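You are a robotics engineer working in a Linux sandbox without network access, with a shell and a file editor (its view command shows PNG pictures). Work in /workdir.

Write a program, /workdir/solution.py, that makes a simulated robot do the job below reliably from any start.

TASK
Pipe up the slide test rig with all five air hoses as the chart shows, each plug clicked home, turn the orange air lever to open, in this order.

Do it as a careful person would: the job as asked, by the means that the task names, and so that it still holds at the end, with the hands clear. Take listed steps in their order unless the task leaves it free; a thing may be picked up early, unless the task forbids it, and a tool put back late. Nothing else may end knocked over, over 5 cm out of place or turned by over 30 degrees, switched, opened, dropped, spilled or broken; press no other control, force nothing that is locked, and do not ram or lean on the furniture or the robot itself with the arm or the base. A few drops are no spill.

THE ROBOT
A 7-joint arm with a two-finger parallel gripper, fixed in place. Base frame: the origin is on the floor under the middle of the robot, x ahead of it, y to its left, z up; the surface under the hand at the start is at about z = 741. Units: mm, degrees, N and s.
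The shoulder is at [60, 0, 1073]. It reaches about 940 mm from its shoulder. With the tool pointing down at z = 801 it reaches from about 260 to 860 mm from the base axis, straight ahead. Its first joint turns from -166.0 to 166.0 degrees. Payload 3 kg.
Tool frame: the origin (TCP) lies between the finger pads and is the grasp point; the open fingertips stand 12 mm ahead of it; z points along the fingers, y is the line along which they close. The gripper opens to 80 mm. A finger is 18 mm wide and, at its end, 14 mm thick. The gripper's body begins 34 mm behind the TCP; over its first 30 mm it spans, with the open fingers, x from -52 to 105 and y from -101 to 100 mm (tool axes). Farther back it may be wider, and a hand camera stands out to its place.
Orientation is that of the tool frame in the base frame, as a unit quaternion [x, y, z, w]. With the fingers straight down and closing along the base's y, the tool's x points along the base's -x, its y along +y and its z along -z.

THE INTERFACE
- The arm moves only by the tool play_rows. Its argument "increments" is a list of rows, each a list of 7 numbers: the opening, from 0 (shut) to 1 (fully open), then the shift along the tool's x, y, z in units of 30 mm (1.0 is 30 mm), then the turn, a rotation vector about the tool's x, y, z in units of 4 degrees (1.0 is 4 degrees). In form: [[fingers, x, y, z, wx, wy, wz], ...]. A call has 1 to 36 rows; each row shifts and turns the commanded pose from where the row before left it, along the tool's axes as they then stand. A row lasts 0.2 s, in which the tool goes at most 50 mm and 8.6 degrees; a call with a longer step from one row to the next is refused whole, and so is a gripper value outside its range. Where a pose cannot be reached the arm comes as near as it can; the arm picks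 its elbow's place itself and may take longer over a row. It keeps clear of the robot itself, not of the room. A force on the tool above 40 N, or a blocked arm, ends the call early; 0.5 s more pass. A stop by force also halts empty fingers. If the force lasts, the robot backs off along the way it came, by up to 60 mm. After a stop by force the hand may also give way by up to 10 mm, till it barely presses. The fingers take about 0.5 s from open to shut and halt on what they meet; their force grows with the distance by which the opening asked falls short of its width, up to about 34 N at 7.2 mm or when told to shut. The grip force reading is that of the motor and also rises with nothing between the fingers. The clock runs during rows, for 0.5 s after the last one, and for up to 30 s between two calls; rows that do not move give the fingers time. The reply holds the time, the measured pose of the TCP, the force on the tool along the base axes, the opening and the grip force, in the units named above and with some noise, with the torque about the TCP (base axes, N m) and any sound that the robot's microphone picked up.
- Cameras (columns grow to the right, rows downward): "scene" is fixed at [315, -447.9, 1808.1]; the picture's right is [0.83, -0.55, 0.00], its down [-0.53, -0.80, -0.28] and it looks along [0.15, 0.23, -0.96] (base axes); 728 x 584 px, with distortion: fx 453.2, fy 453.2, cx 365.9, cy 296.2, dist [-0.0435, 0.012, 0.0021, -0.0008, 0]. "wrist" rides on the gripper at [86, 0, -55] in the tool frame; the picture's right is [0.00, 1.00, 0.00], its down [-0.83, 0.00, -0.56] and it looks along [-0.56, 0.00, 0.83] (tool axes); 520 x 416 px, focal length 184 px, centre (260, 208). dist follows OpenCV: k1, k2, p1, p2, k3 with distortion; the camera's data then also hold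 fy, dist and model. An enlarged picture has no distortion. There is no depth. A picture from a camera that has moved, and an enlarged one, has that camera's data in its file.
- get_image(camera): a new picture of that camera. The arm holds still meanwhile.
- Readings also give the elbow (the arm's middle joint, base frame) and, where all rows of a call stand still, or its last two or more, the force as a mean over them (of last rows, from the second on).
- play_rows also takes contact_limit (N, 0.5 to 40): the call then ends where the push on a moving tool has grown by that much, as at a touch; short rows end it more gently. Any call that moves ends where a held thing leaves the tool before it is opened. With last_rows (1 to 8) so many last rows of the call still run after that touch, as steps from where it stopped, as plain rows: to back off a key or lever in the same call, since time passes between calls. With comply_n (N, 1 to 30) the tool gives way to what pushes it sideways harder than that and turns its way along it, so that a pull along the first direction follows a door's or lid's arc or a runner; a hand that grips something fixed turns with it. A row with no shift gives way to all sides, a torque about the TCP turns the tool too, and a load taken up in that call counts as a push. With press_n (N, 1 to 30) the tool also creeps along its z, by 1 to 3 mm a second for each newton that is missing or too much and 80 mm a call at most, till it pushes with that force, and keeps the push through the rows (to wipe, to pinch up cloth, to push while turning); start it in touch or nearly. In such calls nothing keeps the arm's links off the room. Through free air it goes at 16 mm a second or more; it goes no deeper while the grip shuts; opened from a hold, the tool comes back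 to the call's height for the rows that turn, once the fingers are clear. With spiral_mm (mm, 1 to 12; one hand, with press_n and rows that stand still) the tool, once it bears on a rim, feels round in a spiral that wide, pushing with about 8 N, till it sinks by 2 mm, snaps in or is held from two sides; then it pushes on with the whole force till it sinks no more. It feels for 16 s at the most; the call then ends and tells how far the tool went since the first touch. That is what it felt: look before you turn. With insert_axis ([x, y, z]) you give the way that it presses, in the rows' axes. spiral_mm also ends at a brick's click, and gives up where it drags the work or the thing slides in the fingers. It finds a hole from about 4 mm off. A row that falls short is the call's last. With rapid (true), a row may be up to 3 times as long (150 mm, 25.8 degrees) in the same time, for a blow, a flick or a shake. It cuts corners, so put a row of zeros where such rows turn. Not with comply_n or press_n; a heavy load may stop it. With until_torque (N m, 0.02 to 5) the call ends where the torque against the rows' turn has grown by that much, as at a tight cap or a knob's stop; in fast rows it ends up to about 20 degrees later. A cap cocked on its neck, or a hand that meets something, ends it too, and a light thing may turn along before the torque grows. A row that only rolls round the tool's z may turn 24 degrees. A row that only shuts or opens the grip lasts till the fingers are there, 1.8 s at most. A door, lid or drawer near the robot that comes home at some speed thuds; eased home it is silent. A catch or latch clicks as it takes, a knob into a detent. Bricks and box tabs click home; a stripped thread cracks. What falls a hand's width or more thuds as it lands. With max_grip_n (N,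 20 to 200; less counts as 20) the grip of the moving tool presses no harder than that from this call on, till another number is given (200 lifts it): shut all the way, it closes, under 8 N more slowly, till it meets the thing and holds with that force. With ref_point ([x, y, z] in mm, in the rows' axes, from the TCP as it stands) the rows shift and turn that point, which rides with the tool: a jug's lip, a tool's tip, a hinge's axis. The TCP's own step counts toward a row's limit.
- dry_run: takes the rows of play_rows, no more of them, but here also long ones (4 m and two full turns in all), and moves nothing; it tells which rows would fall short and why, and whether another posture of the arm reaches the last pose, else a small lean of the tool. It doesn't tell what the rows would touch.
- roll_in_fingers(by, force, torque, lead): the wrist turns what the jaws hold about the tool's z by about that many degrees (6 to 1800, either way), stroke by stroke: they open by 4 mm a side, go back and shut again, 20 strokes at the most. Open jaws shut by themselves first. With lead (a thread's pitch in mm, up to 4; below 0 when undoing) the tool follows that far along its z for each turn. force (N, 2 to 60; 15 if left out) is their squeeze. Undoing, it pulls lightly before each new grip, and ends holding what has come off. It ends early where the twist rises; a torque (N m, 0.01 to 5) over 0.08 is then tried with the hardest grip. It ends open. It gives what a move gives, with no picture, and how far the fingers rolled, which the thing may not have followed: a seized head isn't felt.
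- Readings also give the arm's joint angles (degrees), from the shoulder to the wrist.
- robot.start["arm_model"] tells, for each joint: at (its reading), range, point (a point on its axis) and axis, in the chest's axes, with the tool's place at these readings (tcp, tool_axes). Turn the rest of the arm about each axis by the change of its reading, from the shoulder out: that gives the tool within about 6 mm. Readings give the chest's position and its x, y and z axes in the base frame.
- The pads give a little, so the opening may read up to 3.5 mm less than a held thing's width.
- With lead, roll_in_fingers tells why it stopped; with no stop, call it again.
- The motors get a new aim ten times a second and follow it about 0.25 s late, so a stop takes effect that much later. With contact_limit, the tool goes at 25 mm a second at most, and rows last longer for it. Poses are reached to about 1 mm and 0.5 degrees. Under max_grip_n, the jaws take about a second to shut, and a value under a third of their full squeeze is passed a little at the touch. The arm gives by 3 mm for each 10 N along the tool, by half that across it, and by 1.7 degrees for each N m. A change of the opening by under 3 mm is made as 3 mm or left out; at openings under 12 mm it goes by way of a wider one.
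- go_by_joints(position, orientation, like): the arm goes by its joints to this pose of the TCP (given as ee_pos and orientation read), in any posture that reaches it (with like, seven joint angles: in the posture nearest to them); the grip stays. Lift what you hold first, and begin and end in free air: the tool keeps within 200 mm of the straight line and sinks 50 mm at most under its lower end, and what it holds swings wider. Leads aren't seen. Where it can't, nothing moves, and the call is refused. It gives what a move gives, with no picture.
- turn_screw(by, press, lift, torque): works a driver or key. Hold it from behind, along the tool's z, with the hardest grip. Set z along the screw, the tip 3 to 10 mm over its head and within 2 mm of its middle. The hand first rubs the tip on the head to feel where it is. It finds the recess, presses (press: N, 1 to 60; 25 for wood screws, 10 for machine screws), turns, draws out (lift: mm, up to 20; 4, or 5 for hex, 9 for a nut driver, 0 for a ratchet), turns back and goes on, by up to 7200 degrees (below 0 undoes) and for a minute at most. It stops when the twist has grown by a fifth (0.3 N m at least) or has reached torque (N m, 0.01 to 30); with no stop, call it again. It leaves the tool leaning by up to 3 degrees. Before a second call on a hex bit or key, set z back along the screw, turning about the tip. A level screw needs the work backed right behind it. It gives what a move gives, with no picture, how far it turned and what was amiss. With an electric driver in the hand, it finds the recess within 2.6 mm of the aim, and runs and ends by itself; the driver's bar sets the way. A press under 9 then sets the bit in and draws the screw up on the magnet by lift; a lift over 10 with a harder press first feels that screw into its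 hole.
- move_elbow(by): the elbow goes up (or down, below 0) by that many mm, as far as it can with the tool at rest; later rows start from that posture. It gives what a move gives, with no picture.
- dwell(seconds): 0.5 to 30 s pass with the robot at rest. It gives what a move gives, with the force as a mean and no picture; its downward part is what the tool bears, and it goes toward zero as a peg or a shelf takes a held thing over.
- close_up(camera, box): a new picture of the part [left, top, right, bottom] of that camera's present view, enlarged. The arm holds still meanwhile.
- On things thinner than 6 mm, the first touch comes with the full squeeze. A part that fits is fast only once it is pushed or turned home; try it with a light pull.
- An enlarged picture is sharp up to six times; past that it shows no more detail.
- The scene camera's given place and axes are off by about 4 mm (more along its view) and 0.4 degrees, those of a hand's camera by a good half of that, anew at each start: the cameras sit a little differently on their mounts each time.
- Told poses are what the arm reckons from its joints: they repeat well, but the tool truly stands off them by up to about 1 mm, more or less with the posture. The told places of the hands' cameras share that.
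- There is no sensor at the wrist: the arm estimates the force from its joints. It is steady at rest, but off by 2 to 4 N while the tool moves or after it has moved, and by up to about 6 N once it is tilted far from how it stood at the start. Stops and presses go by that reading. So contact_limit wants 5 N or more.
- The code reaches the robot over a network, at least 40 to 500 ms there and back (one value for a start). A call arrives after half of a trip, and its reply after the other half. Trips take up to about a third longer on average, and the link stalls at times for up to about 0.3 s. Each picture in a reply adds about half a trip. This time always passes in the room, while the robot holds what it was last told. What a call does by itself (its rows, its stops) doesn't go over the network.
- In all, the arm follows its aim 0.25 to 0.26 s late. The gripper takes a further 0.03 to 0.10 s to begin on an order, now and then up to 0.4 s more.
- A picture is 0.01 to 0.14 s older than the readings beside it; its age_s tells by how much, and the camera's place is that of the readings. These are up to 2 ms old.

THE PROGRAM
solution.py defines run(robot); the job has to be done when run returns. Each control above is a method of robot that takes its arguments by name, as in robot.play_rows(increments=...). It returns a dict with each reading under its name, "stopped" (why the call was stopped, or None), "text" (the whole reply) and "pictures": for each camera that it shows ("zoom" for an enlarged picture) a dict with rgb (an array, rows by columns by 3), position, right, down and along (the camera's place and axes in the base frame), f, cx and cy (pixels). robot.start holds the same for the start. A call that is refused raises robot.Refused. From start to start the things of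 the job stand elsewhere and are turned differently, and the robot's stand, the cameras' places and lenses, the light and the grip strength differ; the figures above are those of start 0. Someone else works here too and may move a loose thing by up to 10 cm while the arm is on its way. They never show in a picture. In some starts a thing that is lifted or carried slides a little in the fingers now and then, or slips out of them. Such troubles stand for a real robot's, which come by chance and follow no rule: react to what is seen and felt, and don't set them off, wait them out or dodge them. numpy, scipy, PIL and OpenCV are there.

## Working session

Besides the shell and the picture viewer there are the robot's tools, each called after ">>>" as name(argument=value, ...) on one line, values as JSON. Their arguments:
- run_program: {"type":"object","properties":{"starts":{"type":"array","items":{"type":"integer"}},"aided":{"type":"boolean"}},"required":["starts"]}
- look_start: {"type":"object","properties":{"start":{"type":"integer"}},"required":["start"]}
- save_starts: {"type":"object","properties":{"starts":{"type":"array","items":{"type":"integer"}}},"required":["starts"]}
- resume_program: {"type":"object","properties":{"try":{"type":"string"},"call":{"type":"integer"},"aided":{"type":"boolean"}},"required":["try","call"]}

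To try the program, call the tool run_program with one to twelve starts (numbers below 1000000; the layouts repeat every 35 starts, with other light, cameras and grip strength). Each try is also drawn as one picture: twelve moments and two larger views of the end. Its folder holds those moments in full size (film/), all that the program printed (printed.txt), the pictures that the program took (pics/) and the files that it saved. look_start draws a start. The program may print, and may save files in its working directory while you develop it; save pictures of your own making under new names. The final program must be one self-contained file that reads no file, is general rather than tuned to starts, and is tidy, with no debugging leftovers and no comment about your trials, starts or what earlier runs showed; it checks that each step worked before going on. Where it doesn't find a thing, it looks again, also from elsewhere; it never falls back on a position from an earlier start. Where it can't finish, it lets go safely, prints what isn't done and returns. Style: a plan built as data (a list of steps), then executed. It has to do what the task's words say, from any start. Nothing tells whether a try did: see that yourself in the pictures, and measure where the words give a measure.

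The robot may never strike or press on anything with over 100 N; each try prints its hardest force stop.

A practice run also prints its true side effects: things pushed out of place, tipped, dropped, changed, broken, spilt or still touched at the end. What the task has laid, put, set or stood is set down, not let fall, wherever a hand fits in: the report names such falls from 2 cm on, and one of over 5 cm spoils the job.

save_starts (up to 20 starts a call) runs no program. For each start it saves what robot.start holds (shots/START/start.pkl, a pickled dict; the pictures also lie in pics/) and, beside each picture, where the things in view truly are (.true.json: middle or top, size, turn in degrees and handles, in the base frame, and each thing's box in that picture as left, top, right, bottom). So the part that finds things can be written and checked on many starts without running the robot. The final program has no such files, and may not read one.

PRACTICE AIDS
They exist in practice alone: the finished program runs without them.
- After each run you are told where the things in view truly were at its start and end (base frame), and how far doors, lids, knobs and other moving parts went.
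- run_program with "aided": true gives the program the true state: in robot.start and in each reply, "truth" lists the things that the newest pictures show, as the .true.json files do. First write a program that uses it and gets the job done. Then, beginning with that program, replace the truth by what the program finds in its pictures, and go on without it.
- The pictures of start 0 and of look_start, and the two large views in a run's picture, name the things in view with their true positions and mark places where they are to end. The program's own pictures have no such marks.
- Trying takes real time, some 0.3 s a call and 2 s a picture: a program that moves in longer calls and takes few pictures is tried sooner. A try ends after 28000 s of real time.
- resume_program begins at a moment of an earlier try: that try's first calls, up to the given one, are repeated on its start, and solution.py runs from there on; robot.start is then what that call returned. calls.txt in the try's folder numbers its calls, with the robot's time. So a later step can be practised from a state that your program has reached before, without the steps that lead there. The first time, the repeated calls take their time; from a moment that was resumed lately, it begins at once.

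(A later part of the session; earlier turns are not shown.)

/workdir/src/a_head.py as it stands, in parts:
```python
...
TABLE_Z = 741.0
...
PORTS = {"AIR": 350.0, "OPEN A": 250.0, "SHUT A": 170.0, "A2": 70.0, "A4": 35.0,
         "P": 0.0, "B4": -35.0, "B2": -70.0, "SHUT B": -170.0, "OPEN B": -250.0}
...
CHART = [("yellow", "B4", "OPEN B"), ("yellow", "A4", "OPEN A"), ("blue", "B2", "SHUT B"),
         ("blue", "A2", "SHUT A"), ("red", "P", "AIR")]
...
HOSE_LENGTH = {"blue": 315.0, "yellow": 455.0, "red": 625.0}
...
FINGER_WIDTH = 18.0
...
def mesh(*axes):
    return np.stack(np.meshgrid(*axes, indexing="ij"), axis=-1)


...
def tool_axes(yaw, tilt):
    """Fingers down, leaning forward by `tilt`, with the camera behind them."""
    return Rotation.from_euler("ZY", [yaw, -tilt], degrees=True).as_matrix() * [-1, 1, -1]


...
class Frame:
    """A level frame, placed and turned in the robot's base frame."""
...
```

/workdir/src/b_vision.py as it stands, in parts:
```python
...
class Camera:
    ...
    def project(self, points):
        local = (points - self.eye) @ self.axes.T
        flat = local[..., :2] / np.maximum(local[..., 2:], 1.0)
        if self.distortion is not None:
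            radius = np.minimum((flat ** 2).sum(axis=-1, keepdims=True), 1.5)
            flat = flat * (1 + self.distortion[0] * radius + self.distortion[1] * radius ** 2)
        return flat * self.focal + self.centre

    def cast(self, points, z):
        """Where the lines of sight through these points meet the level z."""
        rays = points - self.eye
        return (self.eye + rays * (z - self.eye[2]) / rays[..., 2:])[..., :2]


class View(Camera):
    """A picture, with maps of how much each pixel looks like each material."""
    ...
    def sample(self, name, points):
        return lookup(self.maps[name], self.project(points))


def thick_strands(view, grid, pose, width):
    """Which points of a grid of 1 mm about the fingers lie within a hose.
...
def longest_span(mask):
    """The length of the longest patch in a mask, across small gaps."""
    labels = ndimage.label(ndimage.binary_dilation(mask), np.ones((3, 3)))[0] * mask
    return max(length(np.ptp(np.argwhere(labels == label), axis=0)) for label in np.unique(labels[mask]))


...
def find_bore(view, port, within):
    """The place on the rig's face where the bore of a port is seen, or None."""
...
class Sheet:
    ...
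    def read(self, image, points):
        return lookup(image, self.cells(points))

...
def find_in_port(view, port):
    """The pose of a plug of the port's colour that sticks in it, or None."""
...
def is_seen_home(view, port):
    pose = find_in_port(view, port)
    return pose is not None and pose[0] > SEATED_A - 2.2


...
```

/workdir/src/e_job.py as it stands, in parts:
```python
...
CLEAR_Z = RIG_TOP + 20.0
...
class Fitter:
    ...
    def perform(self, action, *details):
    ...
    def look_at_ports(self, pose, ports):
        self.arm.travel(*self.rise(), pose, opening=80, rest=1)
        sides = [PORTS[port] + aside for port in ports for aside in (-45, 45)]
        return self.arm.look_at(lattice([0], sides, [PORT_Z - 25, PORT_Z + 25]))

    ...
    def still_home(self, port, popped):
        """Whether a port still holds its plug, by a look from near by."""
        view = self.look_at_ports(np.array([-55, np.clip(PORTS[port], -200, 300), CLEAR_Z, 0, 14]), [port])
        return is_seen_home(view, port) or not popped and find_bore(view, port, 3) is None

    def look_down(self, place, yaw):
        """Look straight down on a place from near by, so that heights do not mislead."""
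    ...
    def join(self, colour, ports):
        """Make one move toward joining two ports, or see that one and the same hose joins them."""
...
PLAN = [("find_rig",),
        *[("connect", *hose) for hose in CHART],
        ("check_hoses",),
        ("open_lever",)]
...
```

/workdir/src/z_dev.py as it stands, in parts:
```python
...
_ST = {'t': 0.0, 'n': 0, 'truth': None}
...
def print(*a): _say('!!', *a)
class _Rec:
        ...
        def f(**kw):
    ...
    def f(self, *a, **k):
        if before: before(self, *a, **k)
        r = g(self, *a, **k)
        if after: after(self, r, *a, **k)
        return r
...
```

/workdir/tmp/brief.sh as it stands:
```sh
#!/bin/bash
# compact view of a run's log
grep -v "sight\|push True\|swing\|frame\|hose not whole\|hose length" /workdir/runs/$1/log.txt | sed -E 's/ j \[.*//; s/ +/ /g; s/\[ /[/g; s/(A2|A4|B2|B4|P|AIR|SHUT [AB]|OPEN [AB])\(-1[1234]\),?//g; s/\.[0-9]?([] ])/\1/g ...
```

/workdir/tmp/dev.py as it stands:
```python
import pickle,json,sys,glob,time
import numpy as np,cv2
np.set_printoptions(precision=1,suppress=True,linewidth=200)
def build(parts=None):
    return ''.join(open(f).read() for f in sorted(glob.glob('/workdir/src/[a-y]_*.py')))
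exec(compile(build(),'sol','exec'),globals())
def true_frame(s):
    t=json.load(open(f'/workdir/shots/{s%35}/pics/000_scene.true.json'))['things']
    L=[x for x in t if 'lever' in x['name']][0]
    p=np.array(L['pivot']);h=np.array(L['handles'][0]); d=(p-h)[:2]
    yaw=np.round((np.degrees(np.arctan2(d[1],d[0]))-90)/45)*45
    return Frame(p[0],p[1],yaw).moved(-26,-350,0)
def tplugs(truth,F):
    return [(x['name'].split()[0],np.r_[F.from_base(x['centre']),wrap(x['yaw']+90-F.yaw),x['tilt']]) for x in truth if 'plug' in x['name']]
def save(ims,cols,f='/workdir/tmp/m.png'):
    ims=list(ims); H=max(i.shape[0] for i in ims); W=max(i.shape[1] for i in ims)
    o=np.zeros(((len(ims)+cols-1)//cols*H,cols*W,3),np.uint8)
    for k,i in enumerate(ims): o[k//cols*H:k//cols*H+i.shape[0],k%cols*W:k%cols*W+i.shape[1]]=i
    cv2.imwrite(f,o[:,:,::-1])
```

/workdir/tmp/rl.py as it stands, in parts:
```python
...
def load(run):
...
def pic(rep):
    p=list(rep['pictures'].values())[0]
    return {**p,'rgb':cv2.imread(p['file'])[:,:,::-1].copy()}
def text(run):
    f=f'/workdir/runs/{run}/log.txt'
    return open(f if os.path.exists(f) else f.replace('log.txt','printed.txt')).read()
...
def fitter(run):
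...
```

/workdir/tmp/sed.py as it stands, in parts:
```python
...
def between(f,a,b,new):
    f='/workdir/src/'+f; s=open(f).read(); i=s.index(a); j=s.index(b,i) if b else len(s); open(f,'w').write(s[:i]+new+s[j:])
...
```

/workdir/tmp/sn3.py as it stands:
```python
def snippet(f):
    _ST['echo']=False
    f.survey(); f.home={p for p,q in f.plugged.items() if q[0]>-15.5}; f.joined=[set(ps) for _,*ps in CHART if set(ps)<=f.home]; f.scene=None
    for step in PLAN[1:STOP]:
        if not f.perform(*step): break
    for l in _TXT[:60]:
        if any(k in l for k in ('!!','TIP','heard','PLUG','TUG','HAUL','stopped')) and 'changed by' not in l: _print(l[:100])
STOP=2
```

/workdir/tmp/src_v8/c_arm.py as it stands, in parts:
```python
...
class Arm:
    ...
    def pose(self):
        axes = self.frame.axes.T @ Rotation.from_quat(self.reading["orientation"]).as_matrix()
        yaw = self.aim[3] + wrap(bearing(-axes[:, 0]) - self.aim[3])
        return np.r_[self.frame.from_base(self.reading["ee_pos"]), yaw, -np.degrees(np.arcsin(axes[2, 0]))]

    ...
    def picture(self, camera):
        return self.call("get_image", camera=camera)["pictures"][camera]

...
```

```bash
cd /workdir; cat src/d_plan.py; cat tmp/sed.py tmp/rl.py
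```

```text
# ---------------------------------------------------------------- planning

HAND = np.vstack([lattice([-18, 18], np.linspace(-101, 101, 21), [-34]),
                  lattice([-26, 26], [-101, 101], [-70, -100]),
                  lattice([-52, -31], [-16, 0, 16], [-45, -82]),
                  lattice([91], [-25, -12, 0, 12, 25], [-52]),
                  lattice([107], [-25, 25], [-73])])
HOLD_AT = -7.0
YAW_RANGE = (-120, 165)
GOOD_ENOUGH = 5.0


@dataclass
class Grasp:
    """`lag` is the turn that a plug taken so still needs once the hand faces the rig."""
    cost: float
    pose: np.ndarray
    opening: float
    lag: float = 0.0


class Hold:
    """How a plug sits in the jaws."""

    def __init__(self, tool, plug):
        self.offset = (plug[:3] - tool[:3]) @ tool_axes(*tool[3:])
        self.turn = wrap(plug[3:] - tool[3:])

    @classmethod
    def as_planned(cls, tool):
        return cls(tool, np.r_[tool[:2] - HOLD_AT * unit(tool[3]), PLUG_Z, tool[3], 0])

    def plug(self, tool):
        return np.r_[tool[:3] + tool_axes(*tool[3:]) @ self.offset, tool[3:] + self.turn]

    def tool(self, tip, heading, tilt):
        """The tool's pose that puts the plug's tip at a place."""
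        pose = np.r_[0, 0, 0, heading - self.turn[0], tilt]
        return pose + np.r_[tip - End(self.plug(pose)).point(PLUG_HALF), 0, 0]

    def tilt_for(self, port):
        """The tool's lean for pushing the plug into this port, or None if it needs a new grip."""
        tilt = np.clip(-self.turn[1], least_tilt(port), 27)
        ahead, _, height, _, pitch = self.plug(np.array([0, 0, 0, 0, tilt]))
        return tilt if abs(pitch) < 4.5 and 2.5 < ahead < 14 and -13 < height < 1 else None


def wrist_yaw(heading):
    """The yaw, about the middle of the wrist's range, at which the tool has this heading."""
    return wrap(heading - 25.0) + 25.0


def touch_height(tilt):
    """The tool's height when its fingertips touch the mat."""
    return TABLE_Z + 1.2 + unit(tilt) @ [12.0, FINGER_WIDTH / 2]


def least_tilt(port):
    """The lean that keeps the hand's body off the valves and the lever when a plug goes home."""
    return 16.0 if port == "AIR" else 5.0 if port in VALVE_PORTS and port != "P" else 0.0


def best_tilt(port):
    return max(least_tilt(port) + 4, 12.0)


def hand_is_clear(pose, opening, plugged):
    """Whether the hand keeps off the rig and off the plugs in it."""
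    reach = opening / 2 + FINGER_THICKNESS
    fingers = lattice([-9, 9], [-reach, -opening / 2, opening / 2, reach], [12, -15])
    a, u, z = (pose[:3] + np.vstack([HAND, fingers]) @ tool_axes(*pose[3:]).T).T
    hit = (a > -5) & (z < RIG_TOP)
    for port in plugged:
        hit |= (a > -40) & (np.abs(u - PORTS[port]) < 13) & (z < PORT_Z + 9.5)
    return not hit.any()


def jaw_clutter(sheet, clutter, own, place, yaw, opening):
    """The cost of other things lying within the jaws, and of the thing itself lying under a finger."""
    reach = opening / 2 + FINGER_THICKNESS + 1
    local = lattice(np.arange(-10.0, 10.1, 2), np.arange(-reach, reach + 0.1, 1.5))
    points = place + local[:, :1] * unit(yaw) + local[:, 1:] * unit(yaw + 90)
    under = np.abs(local[:, 1]) > opening / 2 - 1
    return 0.4 * (sheet.read(clutter, points).sum() + sheet.read(own, points[under]).sum())


def snag_cost(hose, node, targets):
    """The cost of carrying a node of a hose to each target, back over a strand that covers the hose near by."""
    crossings = hose.path[hose.covered] - hose.path[node]
    nearness = ramp(np.abs(hose.arcs[hose.covered] - hose.arcs[node]), 130, 70)
    beyond = (targets - hose.path[node]) @ crossings.T >= (crossings ** 2).sum(axis=1)
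    return 11.0 * (beyond * nearness).max(axis=-1, initial=0.0)


def plug_grasps(scene, colour, end, stub, port, winding):
    """Ways to take a plug from the table, which has to be turned back by `winding` to go into its port.

    Near the rig the hand comes down askew and the closing jaws turn the plug. Where the wrist
    cannot make the whole turn, the plug is taken the other way round, to be laid down part of the way.
    """
    sheet = scene.sheet
    clutter = scene.clutter(colour, stub, [end])
    own = np.zeros_like(clutter)
    sheet.draw(own, stub, 5, 1.0)
    heading = winding + wrap(end.pose[3] - winding)
    options = []
    for skew, slide, turn in itertools.product((0, -15, 15, -30, 30, -42, 42, -52, 52), (0, -3, 3), (0, 180)):
        place = end.point(HOLD_AT + slide + abs(skew) / 12)[:2]
        yaw = wrist_yaw(heading + skew + turn)
        lag = round(heading + skew - yaw)
        cosine, sine = unit(abs(skew))
        opening = min((FINGER_WIDTH * sine + 13) / cosine, 46) + 8
        cost = jaw_clutter(sheet, clutter, own, place, yaw, opening) + (skew / 30) ** 2 + 0.1 * abs(slide)
        if lag:
            cost += 1.0 + abs(lag) / 180
        if turn == 0:
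            lag = 0
        for tilt in (0.0, 12.0) if lag else (best_tilt(port), best_tilt(port) - 3, 5.0, 0.0, 23.0):
            extra = 0.0 if lag else 1.5 if tilt < least_tilt(port) else 0.05 * abs(best_tilt(port) - tilt)
            options.append(Grasp(cost + extra, np.r_[place, touch_height(tilt) + 1.3, yaw, tilt], opening, lag))
    return options


def feasible(arm, options, plugged):
    """The grasps that the hand has room and reach for, the cheapest first."""
    for grasp in sorted(options, key=lambda option: option.cost):
        if hand_is_clear(grasp.pose, grasp.opening, plugged) and arm.posture(grasp.pose) is not None:
            yield grasp


def hose_grasps(scene, colour, path, node):
    """Ways to pinch a hose at one node of its path."""
    sheet = scene.sheet
    near = path[max(node - 10, 0):node + 11]
    clutter = scene.clutter(colour, near)
    own = np.zeros_like(clutter)
    sheet.draw(own, near, 5, 1.0)
    heading = bearing(path[min(node + 2, len(path) - 1)] - path[max(node - 2, 0)])
    bend = np.abs(wrap(np.diff(bearing(np.diff(path[max(node - 6, 0):node + 7:2], axis=0))))).sum()
    options = []
    for skew, turn in itertools.product((0, -25, 25, -45, 45, -58, 58, -67, 67), (0, 180)):
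        yaw = wrap(heading + skew + turn)
        cosine, sine = unit(abs(skew))
        opening = (FINGER_WIDTH * sine + 5) / cosine + 12
        cost = jaw_clutter(sheet, clutter, own, path[node], yaw, opening)
        cost += (skew / 50) ** 2 + (yaw / 150) ** 2 + (bend / 90) ** 2
        for tilt in (0.0, 14.0, 25.0):
            options.append(Grasp(cost + tilt / 25, np.r_[path[node], touch_height(tilt), yaw, tilt], opening))
    return options


def place_cost(sheet, crowd, centres, headings):
    """How awkward it would be to take plugs that lie at these places."""
    cosine, sine = np.abs(np.moveaxis(unit(headings), -1, 0))
    room = np.maximum(101 * sine + 20 * cosine, 55) + 20
    cost = (np.maximum(room + centres[..., 0], 0) / 20) ** 2
    cost += (np.maximum(-centres[..., 0] - 280, 0) / 15) ** 2
    cost += (np.maximum(np.abs(centres[..., 1] - 60) - 360, 0) / 20) ** 2
    cost += 3.0 * ramp(np.abs(wrap(headings)), 85, 135)
    return cost + sum(weight * sheet.read(crowd, centres - behind * unit(headings))
                      for behind, weight in ((5, 36.0), (40, 10.0), (70, 6.0)))


def trail(end, slack, start, targets):
    """Where a plug ends up, and its heading, when its hose is drawn from start to each target."""
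    boot = np.tile(end.point(-PLUG_HALF)[:2], (len(targets), 1))
    centre = np.tile(end.pose[:2], (len(targets), 1))
    slack = max(0.93 * slack, length(boot[0] - start))
    for share in np.linspace(0.05, 1, 20):
        hand = start + share * (targets - start)
        span = length(boot - hand)[:, None]
        boot = hand + (boot - hand) * np.minimum(slack / span, 1.0)
        centre = boot + PLUG_HALF * (centre - boot) / length(centre - boot)[:, None]
    return centre, bearing(centre - boot)


def tug_outcome(sheet, crowd, hose, stuck, node, targets):
    """The cost of how the plugs lie after a node of the hose is drawn to each target, and the turn of the hose there."""
    start = hose.path[node]
    cost, turns, weights, centres, idle = 0.0, 0.0, 0.0, [], 1.0
    for end in hose.ends:
        slack = hose.slack(end)[node]
        if end.port:
            boot = end.point(-PLUG_HALF)[:2]
            for reach, penalty in ((slack, 100.0), (hose.least_slack(end)[node], 1.5)):
                cost += penalty * (length(targets - boot) > max(0.85 * reach - 15, length(start - boot)))
            continue
        centre, heading = trail(end, slack, start, targets)
        unmoved = ramp(length(centre - end.pose[:2]), 35, 15)
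        at_rest = length(hose.path - targets[:, None]) < hose.slack(end) - slack - 40
        gaps = length(np.linspace(targets, centre, 12)[:, :, None] - hose.path).min(axis=0)
        awkward = place_cost(sheet, crowd, centre, heading)
        awkward += 3.0 * ramp(np.where(at_rest, gaps, np.inf).min(axis=1), 25, 10)
        if end in stuck:
            cost += np.maximum(awkward, 5.0 * unmoved) + min(slack, 160) / 80
            idle *= unmoved
        else:
            cost += awkward * (1 - unmoved)
        turns += wrap(bearing(centre - targets) - bearing(end.pose[:2] - start)) / slack ** 2
        weights += 1 / slack ** 2
        centres.append(centre)
    if len(centres) == 2:
        cost += 14.0 * ramp(length(centres[0] - centres[1]), 75, 30)
    return cost + 20.0 * idle, turns / weights


def plan_tug(arm, scene, hose, stuck, plugged, setbacks):
    """Where to pinch a hose and where to draw it so that the plugs that are `stuck` can be taken.

    Gives the node of the hose's path, the grasp and the tool's pose at the end, or None.
    """
    path = hose.path
    crowd = cv2.GaussianBlur(scene.clutter(hose.colour, path, hose.ends), (0, 0), 15)
    shifts = np.vstack([far * unit(np.arange(0, 360, 20)) for far in (45, 75, 110, 150, 200, 250)])
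    plans = []
    for node in range(3, len(path) - 3, 3):
        if any(end.port and hose.slack(end)[node] < 100 for end in hose.ends) or path[node, 0] < -330:
            continue
        grasp = next(feasible(arm, hose_grasps(scene, hose.colour, path, node), plugged), None)
        if grasp is None:
            continue
        targets = path[node] + shifts
        cost, turns = tug_outcome(scene.sheet, crowd, hose, stuck, node, targets)
        cost += 1.5 * grasp.cost + setbacks(path[node]) + length(shifts) / 120 + snag_cost(hose, node, targets)
        cost += 100.0 * (np.abs(targets - [-192, 40]) > [123, 480]).any(axis=1)
        for index in np.argsort(cost)[:8]:
            yaw = np.clip(grasp.pose[3] + turns[index], -95, 130)
            plans.append((cost[index], node, grasp, np.r_[targets[index], touch_height(0) + 6, yaw, 0]))
    for cost, node, grasp, goal in sorted(plans, key=lambda plan: plan[0]):
        if cost < 100 and hand_is_clear(goal, 20, plugged) and arm.posture(goal) is not None:
            return node, grasp, goal
    return None


def plan_haul(arm, scene, hose, end, plugged, setbacks):
    """Where to pinch a hose whose plug hangs over the table's edge, how high to lift it and where to lay it down.

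    Gives the node of the hose's path, the grasp and the tool's poses at the top and at the end, or None.
    """
    path, mate = hose.path, hose.mate(end)
    crowd = cv2.GaussianBlur(scene.clutter(hose.colour, path, hose.ends), (0, 0), 25)
    plans = []
    for node in range(3, len(path) - 3):
        grasp = next(feasible(arm, hose_grasps(scene, hose.colour, path, node), plugged), None)
        if grasp is None or path[node, 0] < TABLE_EDGE + 18 or hose.slack(end)[node] > 150:
            continue
        slack = hose.slack(mate)[node]
        loose = HOSE_LENGTH[hose.colour] - slack
        reach = 0.9 * slack - 15 if mate.port else 450.0
        foot = np.array([-60, PORTS[mate.port]]) if mate.port else np.array([-130, path[node, 1]])
        height = min(np.sqrt(max(loose ** 2 - (foot[0] + 210) ** 2, 130 ** 2)), PORT_Z - TABLE_Z + reach)
        top = np.r_[foot, TABLE_Z + height, grasp.pose[3], 0]
        for goal in lattice([-120, -160], foot[1] + min(0.8 * reach, 0.7 * loose + 40) * np.array([-1, 1])):
            cost = grasp.cost + setbacks(path[node]) + hose.slack(end)[node] / 15
            cost += 20.0 * scene.sheet.read(crowd, goal[None])[0] + max(abs(goal[1] - 40) - 400, 0) / 20
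            plans.append((cost, node, grasp, top, np.r_[goal, touch_height(0) + 6, grasp.pose[3], 0]))
    for _, node, grasp, *poses in sorted(plans, key=lambda plan: plan[0]):
        if all(hand_is_clear(pose, 20, plugged) and arm.posture(pose) is not None for pose in poses):
            return node, grasp, *poses
    return None


def free_spots(scene, hose, end, start, near, headings, setbacks):
    """Rows of (cost, a, u, heading) for laying down the plug `end`, now held at `start`, the best first.

    A plug that is carried far backward would come to lie on its own hose.
    """
    crowd = cv2.GaussianBlur(scene.clutter(hose.colour, hose.path, hose.ends), (0, 0), 15)
    spots = lattice(np.arange(-280, -54, 15), near[1] + np.arange(-150, 151, 15), headings)
    places, headings = spots[:, :2], spots[:, 2]
    cost = place_cost(scene.sheet, crowd, places, headings) + np.abs(headings) / 40
    cost += length(places - near) / 80 + setbacks(places)
    cost += np.maximum(((start - places) * unit(headings)).sum(axis=1) - 30, 0) / 20
    for other in hose.ends:
        if other.port:
            span = length(places - PLUG_HALF * unit(headings) - other.point(-PLUG_HALF)[:2])
            cost += 100.0 * (span > HOSE_LENGTH[hose.colour] - 70)
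        elif other is not end:
            cost += 5.0 * ramp(length(places - other.pose[:2]), 70, 30)
    return np.c_[cost, spots][np.argsort(cost)[:600]]


def hampers(hose, end, port):
    """Whether putting this plug in first would draw the hose across its other plug."""
    other = hose.mate(end)
    if other.port:
        return False
    front = np.array([-100.0, PORTS[port]])
    path = hose.leaving(end)
    at_rest = length(path - front) + 60 < np.sort(hose.slack(end))
    corners = end.pose[:2], np.array([-35, PORTS[port]]), path[at_rest.argmax() if at_rest.any() else -1]
    strands = np.vstack([np.linspace(front, corner, 30) for corner in corners])
    return length(strands[:, None] - np.vstack([hose.leaving(other)[:10], other.pose[:2]])).min() < 22


def assign_ports(hose, ports):
    """Each loose plug with its port and its winding, chosen so that the hose will end up without a loop."""
    first, last = hose.ends[::-1] if hose.ends[1].port else hose.ends
    headings = np.r_[first.pose[3] + 180, bearing(np.diff(hose.leaving(first)[::2], axis=0)), last.pose[3]]
    bend = wrap(np.diff(headings)).sum() + wrist_yaw(first.pose[3]) - wrist_yaw(last.pose[3])
    right, left = sorted(ports, key=PORTS.get)
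    if first.port is None:
        return [(end, port, wrist_yaw(end.pose[3]))
                for end, port in zip((first, last), (left, right) if bend > 0 else (right, left))]
    port, needed = (right, 180) if first.port == left else (left, -180)
    winding = wrist_yaw(last.pose[3]) + bend - needed
    all_seen = hose.whole and abs(hose.arcs[-1] - HOSE_LENGTH[hose.colour]) < 35
    return [(last, port, winding if all_seen and abs(winding) < 240 else wrist_yaw(last.pose[3]))]
def sub(f,a,b):
    f='/workdir/src/'+f; s=open(f).read(); assert s.count(a)==1,(f,a,s.count(a)); open(f,'w').write(s.replace(a,b))
def between(f,a,b,new):
    f='/workdir/src/'+f; s=open(f).read(); i=s.index(a); j=s.index(b,i) if b else len(s); open(f,'w').write(s[:i]+new+s[j:])
H,V,A,P,J,Z='a_head.py','b_vision.py','c_arm.py','d_plan.py','e_job.py','z_dev.py'
exec(open('/workdir/tmp/dev.py').read())
import re,os
def load(run):
    start,log=pickle.load(open(f'/workdir/runs/{run}/log.pkl','rb'))
    files=[f for f in sorted(glob.glob(f'/workdir/runs/{run}/pics/*.png'),key=lambda f:int(os.path.basename(f).split('_')[0])) if not os.path.basename(f).startswith('000')]
    k=0
    for name,kw,rep in log:
        for cam,p in rep['pictures'].items():
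            p['file']=files[k]; k+=1
    assert k==len(files),(k,len(files))
    start['pictures']={c:{**json.load(open(f'/workdir/runs/{run}/pics/000_{c}.json')),'rgb':cv2.imread(f'/workdir/runs/{run}/pics/000_{c}.png')[:,:,::-1].copy()} for c in ('scene','wrist')}
    return start,log
def pic(rep):
    p=list(rep['pictures'].values())[0]
    return {**p,'rgb':cv2.imread(p['file'])[:,:,::-1].copy()}
def text(run):
    f=f'/workdir/runs/{run}/log.txt'
    return open(f if os.path.exists(f) else f.replace('log.txt','printed.txt')).read()
class Dummy:
    class Refused(Exception): pass
    def __init__(s,start): s.start=start
def fitter(run):
    start,log=load(run); T=text(run)
    m=re.search(r'frame \[(.*?)\] (\S+) mount \[(.*?)\]',T); o=np.array(m[1].split(),float)
    f=Fitter(Dummy(start)); f.arm.frame=Frame(o[0],o[1],float(m[2]),o[2]); f.arm.mount=np.array(m[3].split(),float)
    calls={int(n):int(c) for c,n in re.findall(r'c(\d+)[^\]]*\] survey (\d+)',T)}
    def at(n):
        c=calls[n]; l,r=pic(log[c-2][2]),pic(log[c-1][2])
        f.scene=Scene(f.arm.view({**l,'rgb':np.hstack([l['rgb'],r['rgb']])}),TABLE_LOW,TABLE_HIGH,PORT_COLOURS)
        f.plugged={e.port:e for es in f.scene.ends.values() for e in es if e.port}
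    return f,at,log
```

```bash
cd /workdir; python3 - <<'EOF'
exec(open('tmp/sed.py').read())
between(J,'    def still_home(','    def look_down(','''    def still_home(self, port, popped):
        """Whether a port's plug is still home, by a look from near by."""
        view = self.look_at_ports(np.array([-55, np.clip(PORTS[port], -200, 300), CLEAR_Z, 0, 14]), [port])
        if find_in_port(view, port) is not None:
            return is_seen_home(view, port)
        return not popped and find_bore(view, port, 3) is None

''')
EOF
tmp/brief.sh 044_start100 | tail -32; python3 tmp/res.py tmp/sn3.py 044_start100; sed -n '465,475p' runs/044_start100/calls.txt | cut -c1-150
```

```text
[536s c352] took cost 3 lag 0 [-130 247 771 -12 0 ] open 17 dz -3 w 2.6
[536s c352] set down [-156 106 760 -35 0 ]
[548s c361] play_rows None ['heard: thud'] F [0.8, 1.9, -0]
[548s c363] survey 20 b:(-117 -23 -110) y: r:(-265 -156 -82),(-309 -162 -83)
[548s c363] PLUG blue SHUT A [-116 -23 -110] cost 2 [-114 -18 757 54 12 ] lag -180 wind -110
[559s c369] took cost 2 lag -180 [-115 -18 757 54 12 ] open 26 dz -0 w 11.6
[559s c369] set down [-145 -59 757 165 12 ]
[575s c378] survey 21 b:(-139 -63 -52) y: r:(-265 -156 -81),(-308 -162 -82)
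[575s c378] PLUG blue SHUT A [-138 -63 -52] cost 0 [-143 -57 757 -52 12 ] lag 0 wind -52
[585s c384] took cost 0 lag 0 [-143 -58 757 -51 12 ] open 21 dz -0 w 11.6
[601s c396] survey 22 b: y: r:(-265 -156 -82),(-309 -162 -83)
[601s c396] PLUG red AIR [-265 -156 -81] cost 0 [-265 -150 757 -66 20 ] lag 0 wind -82
[613s c402] took cost 0 lag 0 [-266 -151 757 -66 20 ] open 26 dz 2 w 11.3
[630s c414] survey 23 b: y: r:
[630s c414] HAUL red [-369 363 -162 ]
[637s c418] strand [1 -2] h 4
[644s c423] took cost 0 lag 0 [-322 373 754 0 0 ] open 17 dz -2 w 2.6
[659s c435] survey 24 b: y: r:(-260 335 -175)
[659s c435] PLUG red P [-260 335 -174] cost 2 [-253 336 755 5 0 ] lag -180 wind -175
[670s c441] took cost 2 lag -180 [-254 335 755 5 0 ] open 21 dz 0 w 11.3
[670s c441] set down [-265 265 755 165 0 ]
[678s c443] play_rows  7:  changed by as much as was aske [] F [0.5, -0.3, -0]
[692s c452] survey 25 b: y: r:(-258 262 -14)
[692s c452] PLUG red P [-258 262 -13] cost 0 [-264 263 757 -13 12 ] lag 0 wind -14
[702s c458] took cost 0 lag 0 [-264 262 757 -13 12 ] open 21 dz -0 w 11.6
[720s c471] survey 26 b: y: r:
[727s c476] still home? A2 0 True
[727s c476] survey 27 b: y: r:
[730s c478] lever 5.5
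[745s c486] lever 89.0
[747s c487] !! All five hoses are plugged in and the air lever is open.
[747s c487] END real 1133 cpu 81
465 714.5 s play_rows
466 714.7 s close_up
467 715.9 s play_rows
468 717.9 s play_rows
469 720.5 s go_by_joints
470 720.6 s close_up
471 720.9 s close_up
472 723.6 s play_rows
473 723.8 s close_up
474 724.0 s close_up
475 726.7 s play_rows
```

```bash
cd /workdir; cat > tmp/sn4.py <<'EOF'
def snippet(f):
    _ST['echo']=True
    f.home=set(PORTS); f.joined=[set(ps) for _,*ps in CHART]
    for step in PLAN[-2:]:
        if not f.perform(*step): break
EOF
python3 tmp/res.py tmp/sn4.py 044_start100; ls runs | tail -3
```

```text
044_start131
044_start132
044_start134
```

>>> resume_program(try="044_start100", call=468, aided=true)

```text
start 100: the program ran to its end; ended at 772 s after 36 calls; force stops 0; side effects: none; picture: runs/045_start100/film.png
truly, at the start (base frame, mm): red air hose middle [385.0, 108.0, 743.0]; red hose plug middle [511.0, -17.0, 747.0], turned -127.0 degrees; red hose plug middle [539.0, 19.0, 748.0], turned -127.0 degrees; yellow air hose middle [325.0, 432.0, 745.0]; yellow hose plug middle [372.0, 304.0, 748.0], turned -152.0 degrees; yellow hose plug middle [410.0, 323.0, 748.0], turned -153.0 degrees; blue air hose middle [312.0, 511.0, 745.0]; blue hose plug middle [365.0, 423.0, 749.0], turned -134.0 degrees; blue hose plug middle [398.0, 453.0, 748.0], turned -136.0 degrees; yellow air hose middle [613.0, 168.0, 744.0]; yellow hose plug middle [548.0, 258.0, 748.0], turned 65.0 degrees; yellow hose plug middle [567.0, 298.0, 748.0], turned 65.0 degrees; blue air hose middle [755.0, 99.0, 744.0]; blue hose plug middle [654.0, 117.0, 748.0], turned 68.0 degrees; blue hose plug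 middle [670.0, 158.0, 748.0], turned 68.0 degrees; orange air lever middle [412.0, 558.0, 836.0], turned to 0.0 degrees (shut 0.0, open 90.0)
truly, at the end (base frame, mm): red air hose middle [421.0, 354.0, 761.0]; red hose plug middle [606.0, 309.0, 782.0], turned 135.0 degrees; red hose plug middle [358.0, 556.0, 782.0], turned -45.0 degrees; yellow air hose middle [425.0, 337.0, 766.0]; yellow hose plug middle [581.0, 334.0, 782.0], turned -46.0 degrees; yellow hose plug middle [429.0, 485.0, 782.0], turned -45.0 degrees; blue air hose middle [444.0, 352.0, 765.0]; blue hose plug middle [556.0, 358.0, 783.0], turned -44.0 degrees; blue hose plug middle [486.0, 429.0, 782.0], turned -45.0 degrees; yellow air hose middle [642.0, 162.0, 764.0]; yellow hose plug middle [783.0, 132.0, 782.0], turned 135.0 degrees; yellow hose plug middle [630.0, 284.0, 782.0], turned 117.0 degrees; blue air hose middle [631.0, 154.0, 759.0]; blue hose plug middle [655.0, 259.0, 782.0], turned -45.0 degrees; blue hose plug middle [726.0, 188.0, 782.0], turned -45.0 degrees; orange air lever middle [360.0, 558.0, 836.0], turned to 90.0 degrees (shut 0.0, open 90.0)
truly, parts that move: orange air lever turns from 0 (shut) to 90 (open) degrees: 0 at the start, 0 to 90 on the way, 90 at the end
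[719s c1]   swing [-14.7, 19.4, 54.5, 94.0, -17.0, 97.2, -2.3]
[725s c6]   still home? A2 0 False
[725s c6] survey 0 b:SHUT A(-13),A2(-17)?,B2(-13),SHUT B(-13) y:OPEN A(-13),A4(-13),B4(-13),OPEN B(-13) r:AIR(-13),P(-13)
[725s c6] DRAW OUT A2
[732s c10]     play_rows None ['heard: pop'] F [-1.2, 0.2, -0.4]
[734s c12]   sight [ 9.1 -0.2 -8.4 -0.   2.6] tilt 12 bore [ 0.1 -0. ] w 11.6
[742s c16]   push True -5:[-6.1 -0.1 -5.4 -2.2] 8:[  1.7  -0.2 -21.1   3.1]
[746s c22] survey 1 b:SHUT A(-13),A2(-13),B2(-13),SHUT B(-13) y:OPEN A(-13),A4(-13),B4(-13),OPEN B(-13) r:AIR(-13),P(-13)
[749s c25] survey 2 b:SHUT A(-13),A2(-13),B2(-13),SHUT B(-13) y:OPEN A(-13),A4(-13),B4(-13),OPEN B(-13) r:AIR(-13),P(-13)
[754s c27] lever 4.5
[769s c35] lever 89.5
[772s c36] END real 60 cpu 6
PAIRS OK [769s c35] lever 89.5 | surveys 3 tugs 0 setbacks -1 pops 1 lay 0 hang 0 stray 0
```

```bash
cd /workdir; cat tmp/pc.py; ls tmp/hk*; cat > tmp/hk9.py <<'EOF'
exec(open('/workdir/tmp/rl.py').read())
run=sys.argv[1]
f,at,log=fitter(run)
ims=[]
for c in map(int,sys.argv[2:]):
    rep=log[c-1][2]
    if not rep['pictures']: print(c,'no pic',log[c-1][0]); continue
    prev=[r for n,k,r in log[:c] if 'ee_pos' in r][-1]
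    f.arm.reading=prev; f.arm.aim=np.zeros(5); f.arm.aim=f.arm.pose
    arm=f.arm; reach=round(arm.width/2)+24
    grid=mesh([FINGER_WIDTH/2],np.arange(-reach,reach+1),np.arange(-30,9))[0]
    view=arm.view(pic(rep)); s=thick_strands(view,grid,arm.pose,arm.width)
    print(c,arm.pose.round(),s.sum(),longest_span(s) if s.any() else 0)
    im=view.picture['rgb'].copy()
    pts=arm.pose[:3]+grid@tool_axes(*arm.pose[3:]).T
    for p in view.project(pts[s]): cv2.circle(im,tuple(int(x) for x in p),1,(255,0,255),-1)
    ims.append(im)
cv2.imwrite('tmp/m.png',np.hstack(ims)[:,:,::-1])
EOF
sed -n '354,362p' runs/044_start100/calls.txt; python3 tmp/hk9.py 044_start100 357 359
```

```text
exec(open('/workdir/tmp/rl.py').read())
# usage: run:call,call ... shows the newest picture at or before each call
ims=[]
for a in sys.argv[1:]:
    run,ns=a.split(':'); start,log=load(run)
    for n in ns.split(','):
        k=int(n)-1
        while not log[k][2]['pictures']: k-=1
        im=cv2.resize(pic(log[k][2])['rgb'],(455,364),interpolation=cv2.INTER_AREA); cv2.putText(im,f'{run.split("start")[1]} c{k+1}',(5,20),0,0.6,(255,0,255),2); ims.append(im)
save(ims,4)
tmp/hk.pkl
tmp/hk.py
tmp/hk2.py
tmp/hk3.py
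tmp/hk4.py
tmp/hk5.py
354 541.5 s play_rows
355 542.6 s play_rows
356 543.6 s play_rows
357 543.8 s close_up
358 544.9 s play_rows
359 545.1 s close_up
360 546.3 s play_rows
361 548.5 s play_rows
362 548.8 s close_up
357 [-158.  107.  794.  -36.   -0.] 22 21.37755832643195
359 [-158.  106.  829.  -36.   -0.] 0 0
```

View /workdir/tmp/m.png

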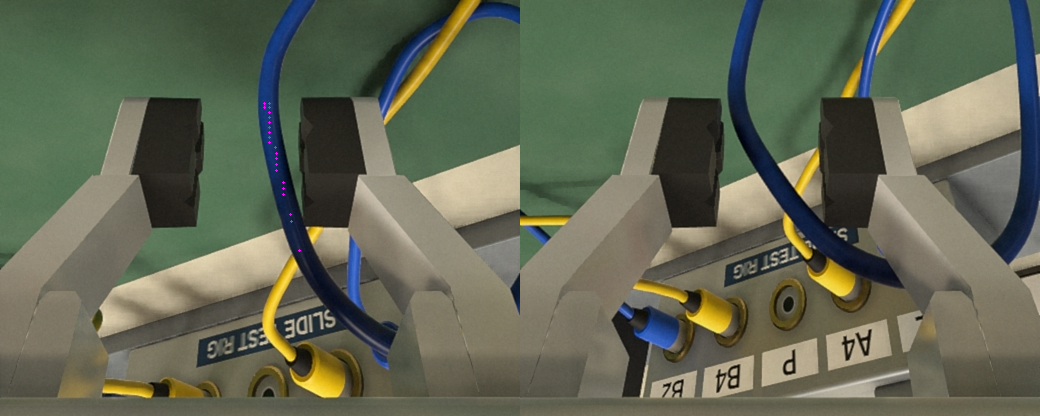

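```bash
cd /workdir; cat > tmp/hk10.py <<'EOF'
exec(open('/workdir/tmp/rl.py').read())
out=[]
for d in sorted(glob.glob('runs/03[1-9]_*')+glob.glob('runs/04[04]_*')):
    run=os.path.basename(d)
    try: f,at,log=fitter(run)
    except Exception as e: continue
    T=text(run)
    def rise(k):
        n,kw,r=log[k]
        if n!='play_rows' or log[k+1][0]!='close_up': return False
        inc=np.array(kw['increments']); return len(inc)==2 and abs(np.linalg.norm(inc[:,1:4].sum(0))*30-34)<0.5
    for k in range(2,len(log)-3):
        if rise(k) and not rise(k-2):
            ks=[k]+([k+2] if rise(k+2) else [])
            rec=[]
            for j in ks:
                f.arm.reading=log[j+1][2] if 'ee_pos' in log[j+1][2] else log[j][2]; f.arm.aim=np.zeros(5); f.arm.aim=f.arm.pose
                p=list(log[j+1][2]['pictures'].values())[0]
                rec.append((j+2,f.arm.pose,f.arm.width,p))
            later=' '.join(l for n,kw,r in log[k:k+8] for l in r['text'].splitlines() if l.startswith('heard'))
            shed=any(f'c{c}] !! A hose hangs' in T for c in (k+4,))
            out.append((run,f.arm.frame,f.arm.mount,rec,later,shed))
pickle.dump([(r,(*fr.origin[:2],fr.yaw,fr.origin[2]),m,rec,l,s) for r,fr,m,rec,l,s in out],open('tmp/hk10.pkl','wb'))
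print(len(out),sum(len(o[3])==2 for o in out),sum(o[5] for o in out))
for o in out:
    if not o[5] and ('thud' in o[4] or 'pop' in o[4]): print(o[0],[r[0] for r in o[3]],o[4])
EOF
python3 tmp/hk10.py
```

```text
1300 279 30
040_start65 [795, 797] heard: pop
040_start69 [338, 340] heard: pop
044_start100 [357, 359] heard: thud
044_start132 [284, 286] heard: pop
```

```bash
cd /workdir; cat > tmp/hk11.py <<'EOF'
exec(open('/workdir/tmp/rl.py').read())
D=pickle.load(open('tmp/hk10.pkl','rb'))
def meas(view,pose,width):
    reach=round(width/2)+24
    grid=mesh([FINGER_WIDTH/2],np.arange(-reach,reach+1,0.25),np.arange(-30,9,0.25))[0]
    points = pose[:3] + grid @ tool_axes(*pose[3:]).T
    outward, back = np.abs(grid[..., 1]) - width / 2, -grid[..., 2]
    on_finger = (outward > np.where(back > 12, back - 4, 0)) & (outward < np.maximum(back + 7, 11))
    plain = on_finger | (view.cast(points, TABLE_Z)[..., 0] < 0)
    tint = sum(view.sample(colour, points) for colour in HOSE_LENGTH)
    dt=ndimage.distance_transform_edt(tint>0.45)*0.25*2-0.25
    r=[]
    for w in (2.4,2.7,3.0,3.3):
        m=(dt>w)&plain
        r.append(longest_span(m)*0.25 if m.any() else 0)
    return r
rows=[]
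for run,fr,mount,rec,later,shed in D:
    if len(rec)<2: continue
    rr=[]
    for c,pose,width,p in rec:
        v=View({**p,'rgb':cv2.imread(p['file'])[:,:,::-1].copy()},Frame(*fr),mount)
        rr.append(meas(v,pose,width))
    rows.append((run,rec,later,shed,np.array(rr)))
pickle.dump(rows,open('tmp/hk11.pkl','wb'))
for run,rec,later,shed,rr in sorted(rows,key=lambda r:-r[4][1,1])[:62]:
    print(run,rec[1][0],int(shed),rr[0].round().astype(int),rr[1].round().astype(int),'z',round(rec[1][1][2]),later[7:30])
EOF
python3 tmp/hk11.py
```

```text
039_start55 162 1 [35 34 34 33] [41 38 37 35] z 827 
040_start89 352 1 [39 39 38 38] [34 34 34 34] z 828 
044_start129 247 1 [34 34 33 33] [32 32 31 27] z 828 
044_start124 218 1 [33 32 32 26] [32 31 30 25] z 828 
034_start19 325 1 [31 31 28 27] [31 31 30 25] z 829 
033_start28 68 1 [32 19 15  5] [31 30 14  1] z 828 
040_start65 633 1 [48 47 36  6] [29 29 13 10] z 837 
040_start65 428 1 [27 24 21 18] [31 27 23 18] z 829 
044_start104 40 1 [20 19 18 16] [22 22 20 18] z 836 
044_start132 235 1 [25 24 21 21] [21 21 21 21] z 836 
044_start132 228 1 [14 14 13 12] [21 21 20 19] z 828 
040_start94 924 1 [21 21 16  4] [20 20 16  4] z 828 
032_start18 271 0 [53 48 25 11] [20 20  7  3] z 836 
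044_start104 47 1 [17 16 16 15] [21 19 18 10] z 838 
032_start18 386 0 [8 7 6 6] [17 16  8  7] z 837 
044_start104 33 1 [28 26 24 22] [29 16 14 12] z 828 
032_start29 391 1 [10  9  8  8] [17 16 10  9] z 836 
040_start65 684 1 [18 18 15  9] [19 15  5  1] z 828 
040_start65 583 0 [20 20 15 10] [16 14  5  0] z 827 
034_start7 228 1 [20 20 19 18] [15 14 14 13] z 828 
044_start132 286 0 [16 14  7  2] [19 14  3  1] z 826 pop
040_start65 866 0 [16 15  8  2] [14 14  6  1] z 832 
032_start29 398 0 [10  8  8  7] [14 13 10  9] z 836 
040_start65 759 0 [16 16 10  3] [13 13  6  2] z 827 
039_start59 466 0 [19 16 13 12] [13 13 12 10] z 827 
032_start33 33 0 [15  8  8  6] [13 12 10  9] z 827 
040_start65 797 0 [19 18 14 10] [12 12 10  2] z 827 pop
040_start65 545 0 [12 12 10  8] [12 11 11 10] z 828 
032_start18 264 1 [13 12  9  8] [12 11  3  1] z 828 
040_start65 626 1 [19 18 16 10] [12 11 11  1] z 827 
032_start29 169 1 [10 10  9  7] [11 11  8  7] z 829 
032_start19 133 0 [7 6 6 6] [11 11 10  6] z 828 
032_start33 42 0 [17 11  9  8] [11 10 10  9] z 838 
034_start30 119 0 [12 12 11 10] [11 10 10  9] z 829 
044_start129 186 0 [13 12  8  2] [11 10  4  0] z 828 
044_start129 91 0 [17  6  6  5] [10 10  9  9] z 827 
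034_start30 235 1 [21 18 11 11] [10  9  9  8] z 829 
033_start8 51 0 [8 7 6 6] [10  9  9  9] z 828 
034_start34 33 0 [7 4 3 3] [11  9  8  6] z 828 
039_start59 33 0 [6 6 2 0] [9 9 5 1] z 828 
032_start19 40 0 [12  5  4  4] [9 9 8 4] z 838 
044_start134 123 0 [11 11 10 10] [9 9 9 4] z 828 
034_start34 266 0 [3 3 2 1] [9 9 4 3] z 828 
040_start69 340 0 [11  9  6  5] [9 9 0 0] z 829 pop
032_start34 78 0 [11 10 10  9] [9 8 8 8] z 837 
033_start19 119 0 [9 9 9 8] [9 8 8 8] z 828 
032_start29 221 0 [9 6 1 0] [8 8 8 7] z 825 
032_start34 69 0 [11  9  9  8] [9 8 8 8] z 837 
039_start61 121 0 [8 8 7 7] [8 8 7 7] z 824 
032_start29 230 1 [7 7 7 6] [8 8 8 7] z 838 
032_start29 237 0 [7 6 6 5] [8 8 7 7] z 837 
032_start34 60 0 [17 16  8  7] [8 8 8 7] z 838 
031_start23 86 1 [12 12 11 11] [8 8 7 7] z 837 
040_start88 182 0 [12 12 10 10] [8 8 7 7] z 828 
039_start59 147 0 [10 10  9  8] [8 8 7 7] z 828 
032_start29 384 1 [5 5 4 4] [8 8 7 7] z 828 
032_start18 292 1 [22 21 12  7] [8 8 8 5] z 828 
032_start29 176 1 [19 13  6  6] [8 8 7 7] z 837 
044_start100 120 0 [9 9 8 5] [8 8 3 0] z 829 
033_start18 86 0 [11 10 10 10] [8 8 7 6] z 837 
033_start18 79 1 [11 10 10  9] [8 7 7 6] z 837 
039_start60 164 0 [6 6 5 4] [8 7 6 6] z 828 
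```

```bash
cd /workdir; python3 - <<'EOF'
import pickle
for run,rec,later,shed,rr in pickle.load(open('tmp/hk11.pkl','rb')):
    if run=='044_start100' and rec[1][0]==359: print(rr)
EOF
python3 tmp/pc.py 032_start18:271,386 040_start65:583,866,759,797 044_start132:286 039_start59:466 040_start69:340 032_start29:398 032_start33:33 044_start129:186
```

```text
[[24.61960601 20.75602322 13.33463535  0.        ]
 [17.62278355  0.          0.          0.        ]]
```

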